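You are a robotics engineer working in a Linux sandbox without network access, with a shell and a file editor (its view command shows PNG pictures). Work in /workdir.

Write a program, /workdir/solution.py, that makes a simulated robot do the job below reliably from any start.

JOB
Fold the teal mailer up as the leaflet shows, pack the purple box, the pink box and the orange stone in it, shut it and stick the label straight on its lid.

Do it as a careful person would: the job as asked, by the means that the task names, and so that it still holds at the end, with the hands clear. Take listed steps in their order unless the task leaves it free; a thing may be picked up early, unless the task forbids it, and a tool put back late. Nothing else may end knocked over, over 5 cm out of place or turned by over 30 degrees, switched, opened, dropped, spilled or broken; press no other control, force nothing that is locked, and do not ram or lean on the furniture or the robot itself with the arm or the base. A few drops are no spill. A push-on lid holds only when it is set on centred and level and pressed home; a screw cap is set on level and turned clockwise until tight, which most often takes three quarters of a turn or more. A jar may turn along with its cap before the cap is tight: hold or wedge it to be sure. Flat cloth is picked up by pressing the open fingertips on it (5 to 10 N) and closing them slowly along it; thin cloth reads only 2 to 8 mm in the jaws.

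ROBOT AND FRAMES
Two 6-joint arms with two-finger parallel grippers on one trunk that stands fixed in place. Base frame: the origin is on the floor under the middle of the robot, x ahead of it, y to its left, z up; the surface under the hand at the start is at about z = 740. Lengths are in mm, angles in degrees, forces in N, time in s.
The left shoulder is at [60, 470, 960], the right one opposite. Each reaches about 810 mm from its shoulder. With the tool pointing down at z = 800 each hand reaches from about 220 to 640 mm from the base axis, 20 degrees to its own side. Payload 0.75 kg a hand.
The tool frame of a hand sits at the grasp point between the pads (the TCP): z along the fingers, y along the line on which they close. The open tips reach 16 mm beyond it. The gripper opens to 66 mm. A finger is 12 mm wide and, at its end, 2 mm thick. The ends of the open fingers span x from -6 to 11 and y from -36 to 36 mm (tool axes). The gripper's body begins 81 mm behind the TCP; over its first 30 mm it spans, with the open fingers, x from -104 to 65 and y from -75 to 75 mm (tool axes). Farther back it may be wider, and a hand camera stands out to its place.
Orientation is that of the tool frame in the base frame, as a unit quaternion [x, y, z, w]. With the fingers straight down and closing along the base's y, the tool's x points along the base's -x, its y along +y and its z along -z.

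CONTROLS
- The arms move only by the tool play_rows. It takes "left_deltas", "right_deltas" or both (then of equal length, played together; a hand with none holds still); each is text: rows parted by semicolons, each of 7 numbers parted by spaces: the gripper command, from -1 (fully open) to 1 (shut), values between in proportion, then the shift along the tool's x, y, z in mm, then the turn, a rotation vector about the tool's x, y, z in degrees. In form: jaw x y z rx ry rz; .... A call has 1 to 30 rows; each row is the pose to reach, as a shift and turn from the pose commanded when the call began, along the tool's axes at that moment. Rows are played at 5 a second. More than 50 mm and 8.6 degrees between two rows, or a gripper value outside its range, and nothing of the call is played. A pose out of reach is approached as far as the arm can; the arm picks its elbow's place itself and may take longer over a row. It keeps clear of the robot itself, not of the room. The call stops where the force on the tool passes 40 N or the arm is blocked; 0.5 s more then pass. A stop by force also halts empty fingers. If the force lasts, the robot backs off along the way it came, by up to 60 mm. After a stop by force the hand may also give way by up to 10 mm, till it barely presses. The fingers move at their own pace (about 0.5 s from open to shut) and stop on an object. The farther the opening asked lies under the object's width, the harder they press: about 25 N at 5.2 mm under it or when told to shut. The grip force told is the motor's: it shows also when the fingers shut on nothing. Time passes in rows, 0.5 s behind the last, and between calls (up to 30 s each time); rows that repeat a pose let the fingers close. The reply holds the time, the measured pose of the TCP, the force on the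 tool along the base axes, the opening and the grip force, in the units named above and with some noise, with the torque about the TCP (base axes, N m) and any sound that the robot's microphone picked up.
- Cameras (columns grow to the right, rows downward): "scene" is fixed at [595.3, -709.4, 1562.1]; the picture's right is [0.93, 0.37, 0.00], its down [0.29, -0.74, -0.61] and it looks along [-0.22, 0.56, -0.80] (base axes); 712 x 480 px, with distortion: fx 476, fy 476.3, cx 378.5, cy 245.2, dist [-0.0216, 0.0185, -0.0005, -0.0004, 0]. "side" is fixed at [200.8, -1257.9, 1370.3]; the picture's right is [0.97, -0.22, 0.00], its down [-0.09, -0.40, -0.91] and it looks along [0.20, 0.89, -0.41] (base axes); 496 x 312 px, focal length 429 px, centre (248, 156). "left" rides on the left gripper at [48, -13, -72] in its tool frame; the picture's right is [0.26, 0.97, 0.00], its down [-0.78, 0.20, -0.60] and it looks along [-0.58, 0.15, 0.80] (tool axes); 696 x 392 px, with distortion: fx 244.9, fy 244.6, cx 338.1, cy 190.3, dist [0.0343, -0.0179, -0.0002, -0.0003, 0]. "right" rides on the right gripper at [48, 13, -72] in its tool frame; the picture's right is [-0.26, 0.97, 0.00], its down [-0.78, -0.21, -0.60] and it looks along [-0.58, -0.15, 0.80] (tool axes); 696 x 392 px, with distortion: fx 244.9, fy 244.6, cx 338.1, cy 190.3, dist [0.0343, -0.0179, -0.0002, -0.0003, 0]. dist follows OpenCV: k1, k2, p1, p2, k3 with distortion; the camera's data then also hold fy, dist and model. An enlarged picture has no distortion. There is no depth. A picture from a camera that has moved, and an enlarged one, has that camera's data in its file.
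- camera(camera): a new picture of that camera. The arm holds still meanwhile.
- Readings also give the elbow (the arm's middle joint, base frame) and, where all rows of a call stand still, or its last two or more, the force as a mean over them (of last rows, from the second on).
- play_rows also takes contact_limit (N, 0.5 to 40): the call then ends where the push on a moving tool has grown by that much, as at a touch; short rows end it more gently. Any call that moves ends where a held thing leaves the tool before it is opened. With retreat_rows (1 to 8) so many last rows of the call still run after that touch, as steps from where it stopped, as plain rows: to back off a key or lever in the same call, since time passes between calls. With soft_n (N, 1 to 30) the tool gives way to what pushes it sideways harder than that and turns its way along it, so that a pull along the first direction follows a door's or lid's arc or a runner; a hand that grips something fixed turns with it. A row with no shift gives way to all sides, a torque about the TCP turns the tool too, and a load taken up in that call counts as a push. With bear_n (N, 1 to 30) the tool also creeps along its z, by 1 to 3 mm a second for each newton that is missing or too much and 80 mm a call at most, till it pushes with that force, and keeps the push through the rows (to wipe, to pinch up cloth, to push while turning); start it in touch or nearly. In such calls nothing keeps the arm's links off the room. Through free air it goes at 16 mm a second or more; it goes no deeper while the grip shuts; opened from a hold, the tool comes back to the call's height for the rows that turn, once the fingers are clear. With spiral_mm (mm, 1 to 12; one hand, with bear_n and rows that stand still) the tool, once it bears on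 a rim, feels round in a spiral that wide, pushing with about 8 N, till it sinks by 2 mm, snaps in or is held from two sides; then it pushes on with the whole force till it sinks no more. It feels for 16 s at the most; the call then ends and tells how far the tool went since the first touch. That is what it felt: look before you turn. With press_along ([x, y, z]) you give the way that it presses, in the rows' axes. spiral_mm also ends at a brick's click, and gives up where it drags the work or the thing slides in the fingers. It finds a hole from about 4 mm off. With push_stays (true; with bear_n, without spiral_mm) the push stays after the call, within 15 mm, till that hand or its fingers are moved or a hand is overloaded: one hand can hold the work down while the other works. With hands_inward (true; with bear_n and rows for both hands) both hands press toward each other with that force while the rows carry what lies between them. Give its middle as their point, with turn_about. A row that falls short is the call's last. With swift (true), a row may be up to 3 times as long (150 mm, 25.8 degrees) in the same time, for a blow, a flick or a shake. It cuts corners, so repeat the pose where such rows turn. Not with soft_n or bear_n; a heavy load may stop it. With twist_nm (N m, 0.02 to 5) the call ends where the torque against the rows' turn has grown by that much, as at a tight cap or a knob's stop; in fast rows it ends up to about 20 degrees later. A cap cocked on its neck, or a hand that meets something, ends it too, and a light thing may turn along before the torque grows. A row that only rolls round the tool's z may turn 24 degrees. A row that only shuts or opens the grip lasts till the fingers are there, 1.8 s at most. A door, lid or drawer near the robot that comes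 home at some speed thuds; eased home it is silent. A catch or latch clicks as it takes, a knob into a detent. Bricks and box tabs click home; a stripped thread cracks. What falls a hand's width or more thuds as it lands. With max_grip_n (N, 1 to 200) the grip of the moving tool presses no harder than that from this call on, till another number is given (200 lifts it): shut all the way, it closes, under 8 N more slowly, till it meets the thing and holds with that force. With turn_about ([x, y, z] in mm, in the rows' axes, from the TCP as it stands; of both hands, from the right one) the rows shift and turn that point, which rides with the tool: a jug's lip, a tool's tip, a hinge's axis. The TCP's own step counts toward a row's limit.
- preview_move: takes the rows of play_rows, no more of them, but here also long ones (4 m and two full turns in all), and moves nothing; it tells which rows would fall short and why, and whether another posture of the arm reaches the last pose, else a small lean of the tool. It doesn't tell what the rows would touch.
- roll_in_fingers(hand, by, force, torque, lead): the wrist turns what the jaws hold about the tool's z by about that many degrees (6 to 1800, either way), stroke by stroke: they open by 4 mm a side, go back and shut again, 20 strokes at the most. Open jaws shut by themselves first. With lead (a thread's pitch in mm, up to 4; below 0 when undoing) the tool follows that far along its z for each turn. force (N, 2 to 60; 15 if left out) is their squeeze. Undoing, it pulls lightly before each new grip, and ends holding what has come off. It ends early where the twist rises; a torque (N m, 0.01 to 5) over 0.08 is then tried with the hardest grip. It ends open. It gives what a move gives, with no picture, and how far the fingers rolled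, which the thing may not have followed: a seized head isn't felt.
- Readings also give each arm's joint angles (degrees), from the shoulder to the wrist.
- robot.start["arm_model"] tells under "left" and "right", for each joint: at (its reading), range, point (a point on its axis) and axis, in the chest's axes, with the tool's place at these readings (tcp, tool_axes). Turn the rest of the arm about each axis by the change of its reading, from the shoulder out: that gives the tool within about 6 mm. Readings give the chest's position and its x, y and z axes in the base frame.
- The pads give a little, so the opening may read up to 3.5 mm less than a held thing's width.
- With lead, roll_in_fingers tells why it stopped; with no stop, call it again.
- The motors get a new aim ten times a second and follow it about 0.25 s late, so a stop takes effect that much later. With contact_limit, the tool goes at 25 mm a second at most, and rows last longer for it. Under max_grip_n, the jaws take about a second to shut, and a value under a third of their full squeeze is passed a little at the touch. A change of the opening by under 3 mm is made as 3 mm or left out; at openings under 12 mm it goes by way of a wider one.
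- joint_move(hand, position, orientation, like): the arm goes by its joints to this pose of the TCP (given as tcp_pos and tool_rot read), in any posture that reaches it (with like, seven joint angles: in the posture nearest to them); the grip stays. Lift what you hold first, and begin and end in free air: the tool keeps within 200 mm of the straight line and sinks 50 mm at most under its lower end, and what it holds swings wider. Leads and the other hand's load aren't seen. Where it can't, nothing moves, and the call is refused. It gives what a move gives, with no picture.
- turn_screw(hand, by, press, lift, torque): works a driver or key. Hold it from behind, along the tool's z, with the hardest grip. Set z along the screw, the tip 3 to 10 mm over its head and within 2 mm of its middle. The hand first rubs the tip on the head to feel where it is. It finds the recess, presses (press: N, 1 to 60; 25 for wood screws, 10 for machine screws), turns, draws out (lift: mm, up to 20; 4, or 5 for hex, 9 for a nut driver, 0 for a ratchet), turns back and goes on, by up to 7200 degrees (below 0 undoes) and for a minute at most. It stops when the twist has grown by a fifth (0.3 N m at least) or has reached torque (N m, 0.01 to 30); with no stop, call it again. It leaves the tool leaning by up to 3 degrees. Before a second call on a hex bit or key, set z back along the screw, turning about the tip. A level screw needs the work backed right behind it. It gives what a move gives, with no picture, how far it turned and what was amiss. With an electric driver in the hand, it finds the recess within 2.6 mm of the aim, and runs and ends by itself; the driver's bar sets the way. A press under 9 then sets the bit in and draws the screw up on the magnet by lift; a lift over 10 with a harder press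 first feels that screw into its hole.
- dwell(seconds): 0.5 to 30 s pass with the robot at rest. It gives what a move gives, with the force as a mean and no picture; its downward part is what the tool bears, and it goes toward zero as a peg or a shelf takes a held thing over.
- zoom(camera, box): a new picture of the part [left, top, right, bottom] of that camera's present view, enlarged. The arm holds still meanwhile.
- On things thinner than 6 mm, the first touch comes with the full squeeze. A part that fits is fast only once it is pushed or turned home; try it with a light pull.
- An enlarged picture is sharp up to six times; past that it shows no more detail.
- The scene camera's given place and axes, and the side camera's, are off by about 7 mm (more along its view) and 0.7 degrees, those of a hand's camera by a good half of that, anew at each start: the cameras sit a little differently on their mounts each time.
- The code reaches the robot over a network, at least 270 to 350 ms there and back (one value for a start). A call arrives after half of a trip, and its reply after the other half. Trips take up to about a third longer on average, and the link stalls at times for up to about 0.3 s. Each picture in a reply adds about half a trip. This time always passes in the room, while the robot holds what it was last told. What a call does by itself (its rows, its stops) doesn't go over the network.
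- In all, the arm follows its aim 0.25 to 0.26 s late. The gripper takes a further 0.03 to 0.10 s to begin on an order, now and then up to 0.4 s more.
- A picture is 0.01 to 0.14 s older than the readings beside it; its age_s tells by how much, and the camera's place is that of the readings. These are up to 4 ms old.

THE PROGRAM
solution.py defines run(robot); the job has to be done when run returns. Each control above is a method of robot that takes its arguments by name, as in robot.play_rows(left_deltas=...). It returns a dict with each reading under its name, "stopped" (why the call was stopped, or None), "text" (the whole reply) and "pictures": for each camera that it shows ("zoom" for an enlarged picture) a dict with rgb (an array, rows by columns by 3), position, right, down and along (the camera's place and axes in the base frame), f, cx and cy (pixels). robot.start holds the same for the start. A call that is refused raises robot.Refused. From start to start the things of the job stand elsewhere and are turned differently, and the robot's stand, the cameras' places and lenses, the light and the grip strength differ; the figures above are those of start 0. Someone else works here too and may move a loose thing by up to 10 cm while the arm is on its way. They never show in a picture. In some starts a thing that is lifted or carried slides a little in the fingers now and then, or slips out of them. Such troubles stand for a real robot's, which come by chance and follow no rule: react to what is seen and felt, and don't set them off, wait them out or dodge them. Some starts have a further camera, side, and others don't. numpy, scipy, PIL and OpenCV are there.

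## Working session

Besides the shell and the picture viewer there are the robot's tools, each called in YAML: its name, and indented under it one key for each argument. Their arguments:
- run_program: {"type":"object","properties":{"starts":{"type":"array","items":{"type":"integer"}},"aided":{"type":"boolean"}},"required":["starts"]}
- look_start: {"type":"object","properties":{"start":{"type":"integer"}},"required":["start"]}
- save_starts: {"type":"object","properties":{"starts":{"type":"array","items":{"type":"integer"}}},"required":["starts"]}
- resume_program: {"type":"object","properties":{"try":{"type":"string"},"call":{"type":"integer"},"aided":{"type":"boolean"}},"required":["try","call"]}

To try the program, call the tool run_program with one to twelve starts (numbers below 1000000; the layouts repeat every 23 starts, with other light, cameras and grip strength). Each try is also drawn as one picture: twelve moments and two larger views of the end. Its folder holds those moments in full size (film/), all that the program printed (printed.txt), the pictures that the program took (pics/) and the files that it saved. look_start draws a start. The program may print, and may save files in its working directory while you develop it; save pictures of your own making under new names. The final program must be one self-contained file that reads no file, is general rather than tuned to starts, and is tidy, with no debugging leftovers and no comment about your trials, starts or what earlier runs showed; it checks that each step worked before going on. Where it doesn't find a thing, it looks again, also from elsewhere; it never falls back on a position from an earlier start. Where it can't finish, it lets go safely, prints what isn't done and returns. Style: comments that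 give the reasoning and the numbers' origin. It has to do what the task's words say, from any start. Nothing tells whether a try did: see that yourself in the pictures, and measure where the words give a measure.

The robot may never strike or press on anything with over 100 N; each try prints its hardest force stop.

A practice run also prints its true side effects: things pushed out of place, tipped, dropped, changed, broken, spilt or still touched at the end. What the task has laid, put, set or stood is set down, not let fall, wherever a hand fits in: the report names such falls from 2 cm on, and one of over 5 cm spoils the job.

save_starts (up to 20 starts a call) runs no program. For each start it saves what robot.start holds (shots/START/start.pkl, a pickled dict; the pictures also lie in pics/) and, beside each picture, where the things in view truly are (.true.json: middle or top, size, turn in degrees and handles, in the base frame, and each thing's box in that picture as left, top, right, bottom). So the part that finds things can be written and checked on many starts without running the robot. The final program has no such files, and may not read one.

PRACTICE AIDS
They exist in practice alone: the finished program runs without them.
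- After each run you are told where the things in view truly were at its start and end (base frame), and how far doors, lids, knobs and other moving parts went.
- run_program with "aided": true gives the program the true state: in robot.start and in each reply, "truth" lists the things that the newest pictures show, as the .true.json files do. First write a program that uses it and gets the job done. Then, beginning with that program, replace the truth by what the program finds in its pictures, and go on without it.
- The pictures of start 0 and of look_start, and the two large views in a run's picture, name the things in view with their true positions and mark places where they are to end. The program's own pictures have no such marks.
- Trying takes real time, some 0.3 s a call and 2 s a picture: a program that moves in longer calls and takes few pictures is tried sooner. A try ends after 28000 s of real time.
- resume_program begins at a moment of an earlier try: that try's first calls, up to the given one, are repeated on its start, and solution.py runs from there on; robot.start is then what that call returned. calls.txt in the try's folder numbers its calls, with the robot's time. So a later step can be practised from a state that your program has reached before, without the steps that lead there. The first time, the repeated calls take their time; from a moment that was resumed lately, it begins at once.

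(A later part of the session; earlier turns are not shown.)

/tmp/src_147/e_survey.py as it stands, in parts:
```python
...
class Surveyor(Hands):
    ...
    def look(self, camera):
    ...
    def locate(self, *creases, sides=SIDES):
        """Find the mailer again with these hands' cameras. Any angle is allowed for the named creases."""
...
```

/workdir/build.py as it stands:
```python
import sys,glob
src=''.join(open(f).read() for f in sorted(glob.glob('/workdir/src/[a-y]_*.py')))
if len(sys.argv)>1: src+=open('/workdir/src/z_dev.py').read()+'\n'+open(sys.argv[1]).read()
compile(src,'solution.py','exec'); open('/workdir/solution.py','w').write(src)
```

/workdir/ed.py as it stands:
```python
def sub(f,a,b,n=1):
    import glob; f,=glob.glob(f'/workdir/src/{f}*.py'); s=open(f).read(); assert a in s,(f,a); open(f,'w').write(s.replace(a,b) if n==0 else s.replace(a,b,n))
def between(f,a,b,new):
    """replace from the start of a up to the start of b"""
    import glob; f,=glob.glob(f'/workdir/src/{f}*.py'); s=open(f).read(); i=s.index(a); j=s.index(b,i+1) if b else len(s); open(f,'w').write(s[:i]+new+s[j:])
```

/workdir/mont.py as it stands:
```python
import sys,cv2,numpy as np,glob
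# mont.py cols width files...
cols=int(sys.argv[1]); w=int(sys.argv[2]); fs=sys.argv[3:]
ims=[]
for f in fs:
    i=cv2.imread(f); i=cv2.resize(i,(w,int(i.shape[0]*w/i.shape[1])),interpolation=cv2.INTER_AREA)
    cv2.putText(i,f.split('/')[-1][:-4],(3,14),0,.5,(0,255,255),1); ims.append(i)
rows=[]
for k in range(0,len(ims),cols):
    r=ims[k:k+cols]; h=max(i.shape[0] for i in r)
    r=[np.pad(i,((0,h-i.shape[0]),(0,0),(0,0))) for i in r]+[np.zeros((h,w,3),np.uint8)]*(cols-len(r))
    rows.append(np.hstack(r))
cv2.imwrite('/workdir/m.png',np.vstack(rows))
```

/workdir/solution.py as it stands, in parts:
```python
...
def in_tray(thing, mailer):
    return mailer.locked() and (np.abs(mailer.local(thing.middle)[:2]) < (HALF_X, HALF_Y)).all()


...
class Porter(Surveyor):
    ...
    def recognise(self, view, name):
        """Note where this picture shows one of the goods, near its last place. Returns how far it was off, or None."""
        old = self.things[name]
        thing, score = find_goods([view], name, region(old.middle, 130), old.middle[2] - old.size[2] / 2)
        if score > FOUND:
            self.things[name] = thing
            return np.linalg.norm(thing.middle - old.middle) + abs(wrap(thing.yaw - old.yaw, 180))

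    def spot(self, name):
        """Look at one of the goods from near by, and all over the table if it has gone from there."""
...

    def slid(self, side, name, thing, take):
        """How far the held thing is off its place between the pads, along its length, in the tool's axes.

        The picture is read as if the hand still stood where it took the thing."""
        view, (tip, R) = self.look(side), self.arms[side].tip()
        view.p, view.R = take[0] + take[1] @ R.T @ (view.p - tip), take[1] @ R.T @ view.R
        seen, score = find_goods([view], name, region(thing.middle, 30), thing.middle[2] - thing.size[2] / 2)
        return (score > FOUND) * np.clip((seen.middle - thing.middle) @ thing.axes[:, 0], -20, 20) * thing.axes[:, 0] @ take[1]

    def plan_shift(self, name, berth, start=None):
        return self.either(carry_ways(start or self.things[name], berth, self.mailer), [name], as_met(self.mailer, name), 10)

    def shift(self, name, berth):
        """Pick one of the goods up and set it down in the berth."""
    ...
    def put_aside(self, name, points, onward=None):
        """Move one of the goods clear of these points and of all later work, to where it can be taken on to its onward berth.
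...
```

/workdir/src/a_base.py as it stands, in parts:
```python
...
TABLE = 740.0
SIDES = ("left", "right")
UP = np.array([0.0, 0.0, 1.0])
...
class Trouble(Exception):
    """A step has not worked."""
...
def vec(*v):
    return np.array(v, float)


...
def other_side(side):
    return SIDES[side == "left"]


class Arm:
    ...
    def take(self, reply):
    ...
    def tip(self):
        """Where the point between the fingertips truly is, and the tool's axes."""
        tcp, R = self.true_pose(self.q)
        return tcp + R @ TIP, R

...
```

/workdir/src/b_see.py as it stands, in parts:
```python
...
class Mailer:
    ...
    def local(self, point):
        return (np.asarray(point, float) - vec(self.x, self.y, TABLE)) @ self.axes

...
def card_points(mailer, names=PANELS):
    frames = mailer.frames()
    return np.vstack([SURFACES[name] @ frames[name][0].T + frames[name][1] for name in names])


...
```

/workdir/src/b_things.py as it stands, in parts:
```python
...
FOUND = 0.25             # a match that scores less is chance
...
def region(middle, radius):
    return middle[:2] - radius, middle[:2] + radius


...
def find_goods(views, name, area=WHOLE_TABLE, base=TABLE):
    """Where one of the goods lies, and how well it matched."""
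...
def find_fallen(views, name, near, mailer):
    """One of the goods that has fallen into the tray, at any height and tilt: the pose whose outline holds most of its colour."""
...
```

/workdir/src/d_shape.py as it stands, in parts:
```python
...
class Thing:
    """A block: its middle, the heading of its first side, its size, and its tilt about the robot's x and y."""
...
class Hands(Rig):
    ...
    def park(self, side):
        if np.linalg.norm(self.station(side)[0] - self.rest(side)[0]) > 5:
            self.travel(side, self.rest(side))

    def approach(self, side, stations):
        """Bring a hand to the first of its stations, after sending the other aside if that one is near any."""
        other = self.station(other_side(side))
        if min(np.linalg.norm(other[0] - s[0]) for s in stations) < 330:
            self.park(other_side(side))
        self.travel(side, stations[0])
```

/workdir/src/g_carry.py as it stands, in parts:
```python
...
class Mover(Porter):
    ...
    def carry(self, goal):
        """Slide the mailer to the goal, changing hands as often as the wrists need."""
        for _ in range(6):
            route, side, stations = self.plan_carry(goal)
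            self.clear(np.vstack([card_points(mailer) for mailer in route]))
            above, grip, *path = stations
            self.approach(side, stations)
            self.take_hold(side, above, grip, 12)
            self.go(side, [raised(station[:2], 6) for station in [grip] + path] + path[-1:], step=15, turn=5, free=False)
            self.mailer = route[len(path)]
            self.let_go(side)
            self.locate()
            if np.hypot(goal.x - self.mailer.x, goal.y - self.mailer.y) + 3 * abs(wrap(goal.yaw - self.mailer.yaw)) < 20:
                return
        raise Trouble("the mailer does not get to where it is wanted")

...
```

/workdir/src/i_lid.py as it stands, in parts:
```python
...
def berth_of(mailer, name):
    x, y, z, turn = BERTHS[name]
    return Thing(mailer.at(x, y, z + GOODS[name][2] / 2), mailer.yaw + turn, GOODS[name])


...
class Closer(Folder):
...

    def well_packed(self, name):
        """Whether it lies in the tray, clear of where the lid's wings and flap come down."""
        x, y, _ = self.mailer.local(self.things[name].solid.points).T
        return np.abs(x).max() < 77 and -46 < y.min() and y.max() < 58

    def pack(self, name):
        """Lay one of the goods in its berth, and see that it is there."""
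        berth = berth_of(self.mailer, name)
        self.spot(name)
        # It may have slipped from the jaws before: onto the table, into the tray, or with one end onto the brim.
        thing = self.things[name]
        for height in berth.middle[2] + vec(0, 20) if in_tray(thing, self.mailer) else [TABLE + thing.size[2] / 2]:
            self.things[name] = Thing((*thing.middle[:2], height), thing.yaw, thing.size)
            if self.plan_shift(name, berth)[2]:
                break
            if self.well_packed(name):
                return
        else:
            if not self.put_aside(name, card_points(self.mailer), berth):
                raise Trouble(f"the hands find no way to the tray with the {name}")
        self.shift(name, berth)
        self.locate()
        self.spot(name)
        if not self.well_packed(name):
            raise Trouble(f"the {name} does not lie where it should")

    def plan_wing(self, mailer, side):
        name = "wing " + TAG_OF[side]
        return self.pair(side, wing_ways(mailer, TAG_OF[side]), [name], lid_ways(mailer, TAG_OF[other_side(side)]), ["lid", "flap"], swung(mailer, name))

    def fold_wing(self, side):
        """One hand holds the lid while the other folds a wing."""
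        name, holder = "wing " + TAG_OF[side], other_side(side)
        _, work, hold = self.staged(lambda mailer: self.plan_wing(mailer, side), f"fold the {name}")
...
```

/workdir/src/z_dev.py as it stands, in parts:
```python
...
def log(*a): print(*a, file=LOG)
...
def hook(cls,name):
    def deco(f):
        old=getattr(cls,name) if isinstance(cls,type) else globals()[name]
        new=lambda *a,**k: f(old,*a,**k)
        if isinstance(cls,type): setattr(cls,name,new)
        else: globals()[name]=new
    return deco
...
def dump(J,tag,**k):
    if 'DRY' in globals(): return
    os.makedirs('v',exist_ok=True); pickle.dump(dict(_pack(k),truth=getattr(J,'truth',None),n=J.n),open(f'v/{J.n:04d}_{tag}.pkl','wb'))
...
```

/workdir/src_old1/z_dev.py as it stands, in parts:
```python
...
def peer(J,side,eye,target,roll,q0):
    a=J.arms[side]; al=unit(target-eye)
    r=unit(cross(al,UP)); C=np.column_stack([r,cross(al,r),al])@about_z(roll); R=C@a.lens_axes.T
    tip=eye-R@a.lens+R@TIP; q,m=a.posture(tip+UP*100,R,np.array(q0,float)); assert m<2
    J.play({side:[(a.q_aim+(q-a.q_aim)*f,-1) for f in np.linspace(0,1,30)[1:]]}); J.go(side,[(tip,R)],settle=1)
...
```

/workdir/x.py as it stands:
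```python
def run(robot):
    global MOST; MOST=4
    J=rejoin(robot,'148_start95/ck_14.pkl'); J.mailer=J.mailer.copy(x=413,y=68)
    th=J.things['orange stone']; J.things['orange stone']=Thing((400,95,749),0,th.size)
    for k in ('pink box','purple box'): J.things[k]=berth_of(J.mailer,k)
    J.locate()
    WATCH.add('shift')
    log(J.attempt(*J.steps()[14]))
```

View /workdir/m.png

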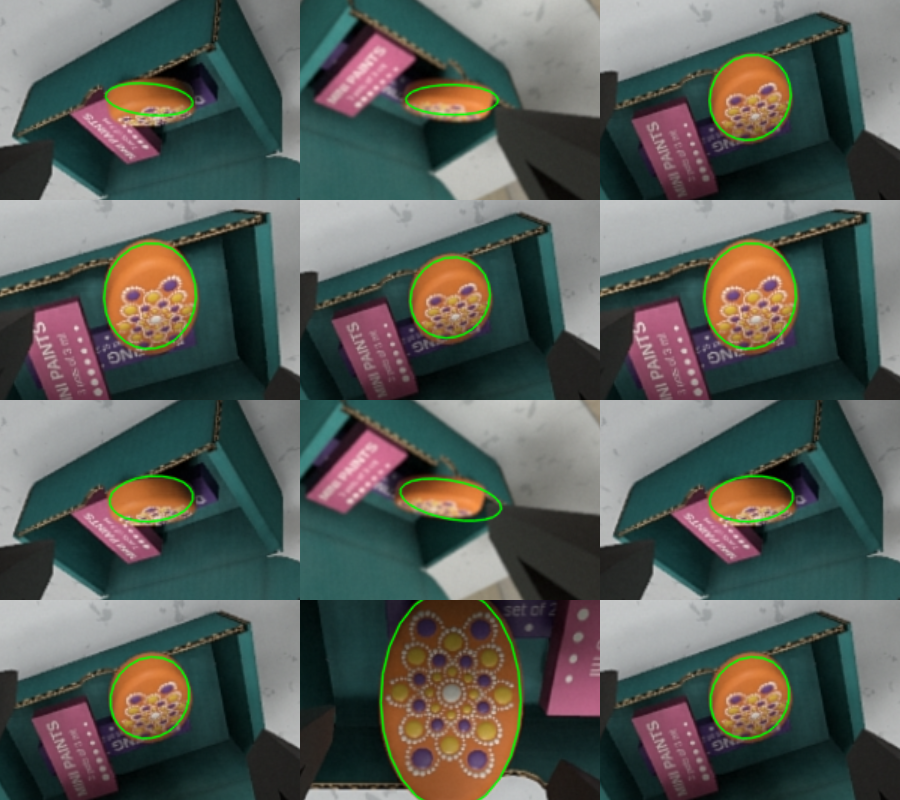

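```bash
cd /workdir; cat > /tmp/e.py <<'E'
from ed import *
between('f_','''    def slid(self, side''','''    def plan_shift(''','''    def slid(self, side, name, thing, take):
        """How far the held thing is off its place between the pads, along its length, in the tool's axes."""
        view, (tip, R) = self.look(side), self.arms[side].tip()
        # The picture is read as if the thing should be lying on the table at the origin.
        grip, axes = (take[0] - thing.middle) @ thing.axes + UP * (TABLE + thing.size[2] / 2), thing.axes.T @ take[1]
        view.p, view.R = grip + axes @ R.T @ (view.p - tip), axes @ R.T @ view.R
        seen, score = find_goods([view], name, region(np.zeros(2), 30))
        return (score > FOUND) * np.clip(seen.middle[0], -20, 20) * axes[0]

''')
sub('f_','''            self.approach(side, stations)
            off = self.recognise(self.look(side), name)
''','''            self.approach(side, stations)
            off = 0 if in_tray(self.things[name], self.mailer) else self.recognise(self.look(side), name)
''')
between('i_','''    def well_packed(''','''    def plan_wing(''','''    def well_packed(self, name):
        """Whether it lies in the tray, under the lid and clear of where its wings and flap come down."""
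        x, y, z = self.mailer.local(self.things[name].solid.points).T
        return np.abs(x).max() < 77 and -46 < y.min() and y.max() < 58 and z.max() < 57

    def examine(self, name):
        """See how one of the goods has come to lie in the tray, from steep enough to look over the walls."""
        middle, views = self.things[name].middle, []
        for side in SIDES:
            self.park(other_side(side))
            views += [self.peer(side, vec(*middle[:2], TABLE + 30), 240, slant) for slant in (0, 25)]
        self.things[name] = find_fallen(views, name, middle, self.mailer)

    def pack(self, name):
        """Lay one of the goods in its berth, and see that it is there."""
        berth = berth_of(self.mailer, name)
        self.spot(name)
        thing = self.things[name]        # it may have slipped from the jaws before, in the tray or beside it
        if in_tray(thing, self.mailer):
            self.examine(name)
            if self.well_packed(name) and (np.linalg.norm(self.things[name].middle - berth.middle) < 12 or not self.plan_shift(name, berth)[2]):
                return
        else:
            self.things[name] = Thing((*thing.middle[:2], TABLE + thing.size[2] / 2), thing.yaw, thing.size)
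            if not self.plan_shift(name, berth)[2] and not self.put_aside(name, card_points(self.mailer), berth):
                raise Trouble(f"the hands find no way to the tray with the {name}")
        self.shift(name, berth)
        self.locate()
        self.spot(name)
        if not self.well_packed(name):
            raise Trouble(f"the {name} does not lie where it should")

''')
E
PYTHONPATH=. python3 /tmp/e.py; cat >> src/z_dev.py <<'E'
@hook(None,'find_fallen')
def _(old,views,name,near,m):
    th=old(views,name,near,m); t=getattr(JOB,'truth',{}).get(name); dump(JOB,'fallen',views=views,name=name,near=near,mailer=m)
    log('   ',JOB.n,'fallen',name,m.local(th.middle).round(),'long',(m.axes.T@th.axes[:,0]*100).round(),'up',(m.axes.T@th.axes[:,2]*100).round(),'err',t and (th.middle-t['centre']).round()); return th
E
sed -i 's/    log(J.attempt(\*J.steps()\[14\]))/    try: log(J.attempt(*J.steps()[14]))\n    except Enough: pass/' x.py; python3 build.py x.py
```

```text
(no output)
```

resume_program:
  try: "147_start95"
  call: 393
  aided: true

```text
start 95: the program ran to its end; ended at 1191 s after 46 calls; force stops 0; side effects: none; picture: runs/150_start95/film.png
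truly, at the start (base frame, mm): teal mailer middle [376.0, 25.0, 741.0], turned -98.0 degrees; purple box middle [508.0, 326.0, 748.0], turned 2.0 degrees; teal mailer inside top [380.0, 25.0, 743.0], turned -98.0 degrees; pink box middle [448.0, -295.0, 748.0], turned 95.0 degrees; orange stone middle [545.0, -173.0, 749.0], turned -21.0 degrees; label middle [529.0, -357.0, 815.0], turned -110.0 degrees; teal mailer front wall middle [296.0, 37.0, 741.0], turned to -0.0 degrees (shut 90.0, open 0.0); teal mailer left front ear middle [312.0, 148.0, 741.0], turned to -0.0 degrees (shut 90.0, open 0.0); teal mailer right inner wall middle [351.0, -159.0, 741.0], turned to 0.0 degrees (shut 90.0, open 0.0); teal mailer left outer wall middle [393.0, 147.0, 741.0], turned to -0.0 degrees (shut 90.0, open 0.0); teal mailer right wall top middle [355.0, -128.0, 741.0], turned to 0.0 degrees (shut 90.0, open 0.0); teal mailer left wall top middle [397.0, 179.0, 741.0], turned to 0.0 degrees (shut 90.0, open 0.0); teal mailer back wall middle [457.0, 14.0, 741.0], turned to -0.0 degrees (shut 90.0, open 0.0); teal mailer right back ear middle [440.0, -97.0, 741.0], turned to 0.0 degrees (shut 90.0, open 0.0); label feeder middle [564.0, -370.0, 777.0], turned -110.0 degrees; teal mailer left back ear middle [471.0, 126.0, 741.0], turned to 0.0 degrees (shut 90.0, open 0.0)
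truly, at the end (base frame, mm): teal mailer middle [414.0, 69.0, 741.0], turned -88.0 degrees; purple box middle [424.0, 63.0, 751.0], turned -89.0 degrees; teal mailer inside top [418.0, 69.0, 743.0], turned -88.0 degrees; pink box middle [422.0, 33.0, 767.0], turned 180.0 degrees; orange stone middle [422.0, 98.0, 768.0], turned -83.0 degrees; label middle [529.0, -357.0, 815.0], turned -110.0 degrees; teal mailer tuck flap middle [471.0, 70.0, 927.0], turned to 0.1 degrees (shut 90.0, open 0.0); teal mailer lid middle [469.0, 70.0, 850.0], turned to -1.3 degrees (shut 90.0, open 0.0); teal mailer left lid wing middle [465.0, 173.0, 851.0], turned to 1.3 degrees (shut 90.0, open 0.0); teal mailer left wall top middle [411.0, 159.0, 800.0], turned to 87.0 degrees (shut 90.0, open 0.0); teal mailer right lid wing middle [472.0, -33.0, 851.0], turned to 0.4 degrees (shut 90.0, open 0.0); teal mailer front wall middle [361.0, 67.0, 770.0], turned to 89.5 degrees (shut 90.0, open 0.0); teal mailer right wall top middle [416.0, -21.0, 800.0], turned to 89.7 degrees (shut 90.0, open 0.0); teal mailer back wall middle [467.0, 70.0, 771.0], turned to 89.3 degrees (shut 90.0, open 0.0); teal mailer left inner wall middle [411.0, 155.0, 771.0], turned to 92.3 degrees (shut 90.0, open 0.0); teal mailer left front ear middle [381.0, 158.0, 769.0], turned to 89.4 degrees (shut 90.0, open 0.0)
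truly, parts that move: teal mailer front wall turns from 90 (shut) to 0 (open) degrees: -0 at the start, -0 to 89.5 on the way, 89.5 at the end; teal mailer left front ear turns from 90 (shut) to 0 (open) degrees: -0 at the start, -0 to 89.4 on the way, 89.4 at the end; teal mailer right inner wall turns from 90 (shut) to 0 (open) degrees: 0 at the start, 0 to 89.6 on the way, 89.6 at the end; teal mailer left outer wall turns from 90 (shut) to 0 (open) degrees: -0 at the start, -0 to 89.5 on the way, 89.5 at the end; teal mailer right wall top turns from 90 (shut) to 0 (open) degrees: 0 at the start, 0 to 89.7 on the way, 89.7 at the end; teal mailer left wall top turns from 90 (shut) to 0 (open) degrees: 0 at the start, 0 to 87 on the way, 87 at the end; teal mailer back wall turns from 90 (shut) to 0 (open) degrees: -0 at the start, -0 to 89.3 on the way, 89.3 at the end; teal mailer right back ear turns from 90 (shut) to 0 (open) degrees: 0 at the start, 0 to 0 on the way, 0 at the end
```

```bash
cd /workdir; grep -v '^     ' runs/150_start95/log.txt | cut -c1-170;  python3 mont.py 4 300 runs/150_start95/s/*.png
```

```text
    402 loc (417,67,-88) d4 e(3.7,-0.8,-0.5) 635:0.78 
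    405 rec orange stone 16 (array([  6. ,   1.3, -40. ]), np.float64(-14.0))
    414 fallen orange stone [-26. -25.  49.] long [ 15.  87. -47.] up [11. 45. 88.] err [-1. -2. -0.]
    414 lies orange stone true [-28. -20.  49.] seen [-26. -25.  49.]
    414 shift orange stone [391.  93.] -> [421.  95.]
    419 shift20 l A [-57.1 -19.8  72.6] B [  2.8 -30.7  70.5] lag [-0.7  0.1  0.5] F [1. 1. 1.] o 60.9 0.0
    421 shift21 l A [-55.6 -20.2  48.5] B [  4.3 -31.3  46.7] lag [ 0.8 -0.4 -0.2] F [1. 1. 3.] o 60.9 0.1
    423 shift22 l A [-52.  -20.6  47.6] B [ -0.  -30.1  45.9] lag [ 0.4 -0.  -1. ] F [1. 1. 6.] o 52.8 18.8
    425 shift28 l A [-53.4 -22.6 115.8] B [ -1.6 -32.5 114.1] lag [-1.1 -2.3 -2.9] F [ 1.  0. -4.] o 52.8 18.8
    428 slid orange stone -0.6 slant 30 o 52.8
    429 shift32 l A [-54.6   5.2  71.6] B [-1.8  5.3 71.5] lag [-0.2 -0.4 -0.5] F [-3. -3. -0.] o 52.8 19.4
    431 shift39 l A [-54.9   5.7  27.8] B [-2.3  5.6 27.7] lag [0.8 1.7 3.8] F [-1. -2.  7.] o 52.6 18.3
    433 shift40 l A [-57.8 -12.3 102.1] B [  0.9 -12.5 102.1] lag [-0.5  0.1 -0.2] F [ 4.  3. -2.] o 58.7 0.0
    439 loc (417,67,-88) d0 e(2.7,-1.9,-0.4) 647:0.80 
    442 rec orange stone 10 (array([0.2, 0.7, 0. ]), np.float64(1.0))
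    442 lies orange stone true [-29.   9.  28.] seen [-32.   6.  28.]
True
```

```bash
cd /workdir; for r in runs/14[568]_start*; do echo "== $r"; sed -n '/STEP 4/,/STEP 5/p' $r/log.txt | grep -v "^STEP\|rec \|shift" | cut -c1-130; done
```

```text
== runs/145_start74
    167 carry (384,29,-91) -> (430,30,-90)
    173 hold left [-90.  80.  33.] 1.8
    179 loc (429,27,-90) d3 e(5.6,-2.6,-0.2) 566:0.95 
    179 plan fold the front infl 43r
    203 loc (441,25,-89) d13 e(6.9,-1.9,0.1) 546:0.79 547:0.79 fr67/66
== runs/145_start79
    144 carry (380,64,-89) -> (430,60,-90)
    149 hold left [-93.  79.  33.] 1.8
    155 loc (431,60,-89) d1 e(-2.4,-1.0,0.5) 597:0.95 
    155 plan fold the front infl 41r
    179 loc (432,62,-89) d2 e(-3.8,-1.3,0.2) 732:0.93 732:0.93 fr71/69
== runs/145_start80
    101 plan fold the front 49l
    124 loc (434,141,124) d19 e(5.9,-2.3,0.1) 474:0.91 480:0.92 fr62/58
  TROUBLE 124 the front has not stayed up ['crease']
    134 loc (434,140,124) d1 e(6.2,-2.6,-0.0) 496:0.91 fr58/58
    134 plan fold the front 32l
    151 loc (434,139,124) d2 e(6.7,-3.1,-0.8) 492:0.91 497:0.92 fr69/71
== runs/145_start81
    100 carry (334,-36,-81) -> (430,120,-90)
    110 plan fold the front infl
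    118 loc (334,-35,-81) d0 e(5.2,-1.5,-0.1) 589:0.93 beL85/86
    118 carry (334,-35,-81) -> (405,60,-78)
    138 hold left [-93.  80.  33.] 1.8
    144 loc (407,61,-77) d2 e(6.9,-2.6,-0.4) 582:0.93 
    144 plan fold the front infl 41r
    166 loc (418,64,-77) d11 e(6.5,-2.8,-0.9) 607:0.92 609:0.93 fr67/66
== runs/145_start82
    144 carry (381,120,-100) -> (430,180,-102)
    149 hold left [-90.  79.  32.] 1.9
    155 loc (430,181,-102) d1 e(3.2,-0.3,0.5) 574:0.98 
    155 plan fold the front infl 60r
    178 loc (436,178,-98) d7 e(2.1,-0.0,0.6) 663:0.94 668:0.94 663:0.94 fr66/66
== runs/145_start83
    114 carry (291,118,-99) -> (430,150,-90)
    132 hold left [-92.  80.  33.] 2.0
    138 loc (426,151,-90) d4 e(-1.6,-8.0,-1.1) 550:0.96 
    138 plan fold the front infl 61r
    159 loc (449,153,-81) d23 e(-1.8,-7.8,-1.3) 282:0.37 607:0.97 fr47/47 beR84/85
  TROUBLE 159 the front has not stayed up ['crease']
    169 loc (450,154,-81) d1 e(-1.0,-7.4,-1.2) 607:0.97 607:0.97 
    169 plan fold the front 58r
    183 loc (448,153,-81) d2 e(-2.6,-8.8,-1.9) 764:0.94 fr72/72
== runs/146_start84
    116 plan fold the front 69r
    138 loc (368,73,-62) d7 e(1.7,4.0,0.3) 743:1.00 756:1.02 fr69/69 beR91/88
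== runs/146_start85
    128 carry (361,58,-89) -> (430,180,-102)
    149 hold left [-93.  80.  33.] 1.9
    155 loc (430,178,-101) d2 e(3.1,4.7,0.7) 544:0.91 
    155 plan fold the front infl 60r
    179 loc (438,174,-97) d9 e(3.7,4.8,0.6) 574:0.91 584:0.93 574:0.91 fr64/63
  TROUBLE 179 the front has not stayed up ['crease']
    189 loc (438,174,-97) d0 e(4.1,4.8,0.6) 596:0.95 598:0.96 596:0.95 
    189 plan fold the front 49r
    206 loc (437,173,-97) d1 e(3.2,3.8,0.7) 587:0.89 fr73/72
== runs/146_start86
    128 carry (358,161,-100) -> (405,210,-78)
    138 plan fold the front infl
    146 loc (358,161,-100) d1 e(-6.2,0.1,-0.5) 519:0.87 beR98/88
    146 carry (358,161,-100) -> (405,210,-78)
    167 hold left [-91.  80.  32.] 1.8
    173 loc (407,209,-77) d3 e(-4.6,-2.1,0.4) 546:0.90 beL88/88 beR91/88
    173 plan fold the front infl 46r
    194 loc (413,210,-75) d6 e(-5.7,-2.7,-0.1) 683:0.95 fr69/68 beR86/88
== runs/146_start87
    102 carry (365,-59,-100) -> (405,30,-102)
    107 hold right [91. 80. 33.] 2.0
    113 loc (406,29,-102) d2 e(2.6,1.6,-0.0) 562:0.94 beL88/88
    113 plan fold the front infl 45l
    152 loc (411,27,-103) d5 e(2.8,1.9,0.1) 633:0.86 633:0.86 fr70/70
== runs/146_start88
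    129 carry (355,121,-101) -> (430,150,-102)
    135 hold left [-91.  82.  35.] 1.9
    141 loc (428,150,-102) d2 e(2.5,0.9,-0.8) 544:0.88 
    141 plan fold the front infl 57r
    165 loc (434,151,-100) d6 e(1.8,0.5,-0.7) 621:0.86 624:0.86 fr69/68 beR85/86
== runs/146_start89
    138 carry (363,88,-91) -> (430,180,-90)
    157 hold left [-89.  81.  32.] 1.8
    163 loc (428,180,-90) d2 e(7.6,-0.9,-0.4) 553:0.93 beL90/90
    163 plan fold the front infl 49r
    186 loc (430,182,-90) d3 e(8.3,-0.4,0.2) 653:0.85 649:0.89 fr71/70
== runs/148_start95
    99 carry (385,23,-95) -> (405,90,-90)
    134 hold left [-92.  79.  32.] 2.0
    140 loc (406,87,-89) d3 e(1.1,-1.7,-0.2) 581:0.92 beR86/88
    140 plan fold the front infl 57r
    161 loc (418,88,-87) d12 e(3.7,-1.1,-0.3) 559:0.85 558:0.85 fr64/64
  TROUBLE 161 the front has not stayed up ['crease']
    171 loc (417,88,-87) d0 e(3.2,-1.2,-0.4) 561:0.77 
```

```bash
cd /workdir; echo 'def run(robot): dev(robot,most=8)' > x.py; python3 build.py x.py
```

```text
(no output)
```

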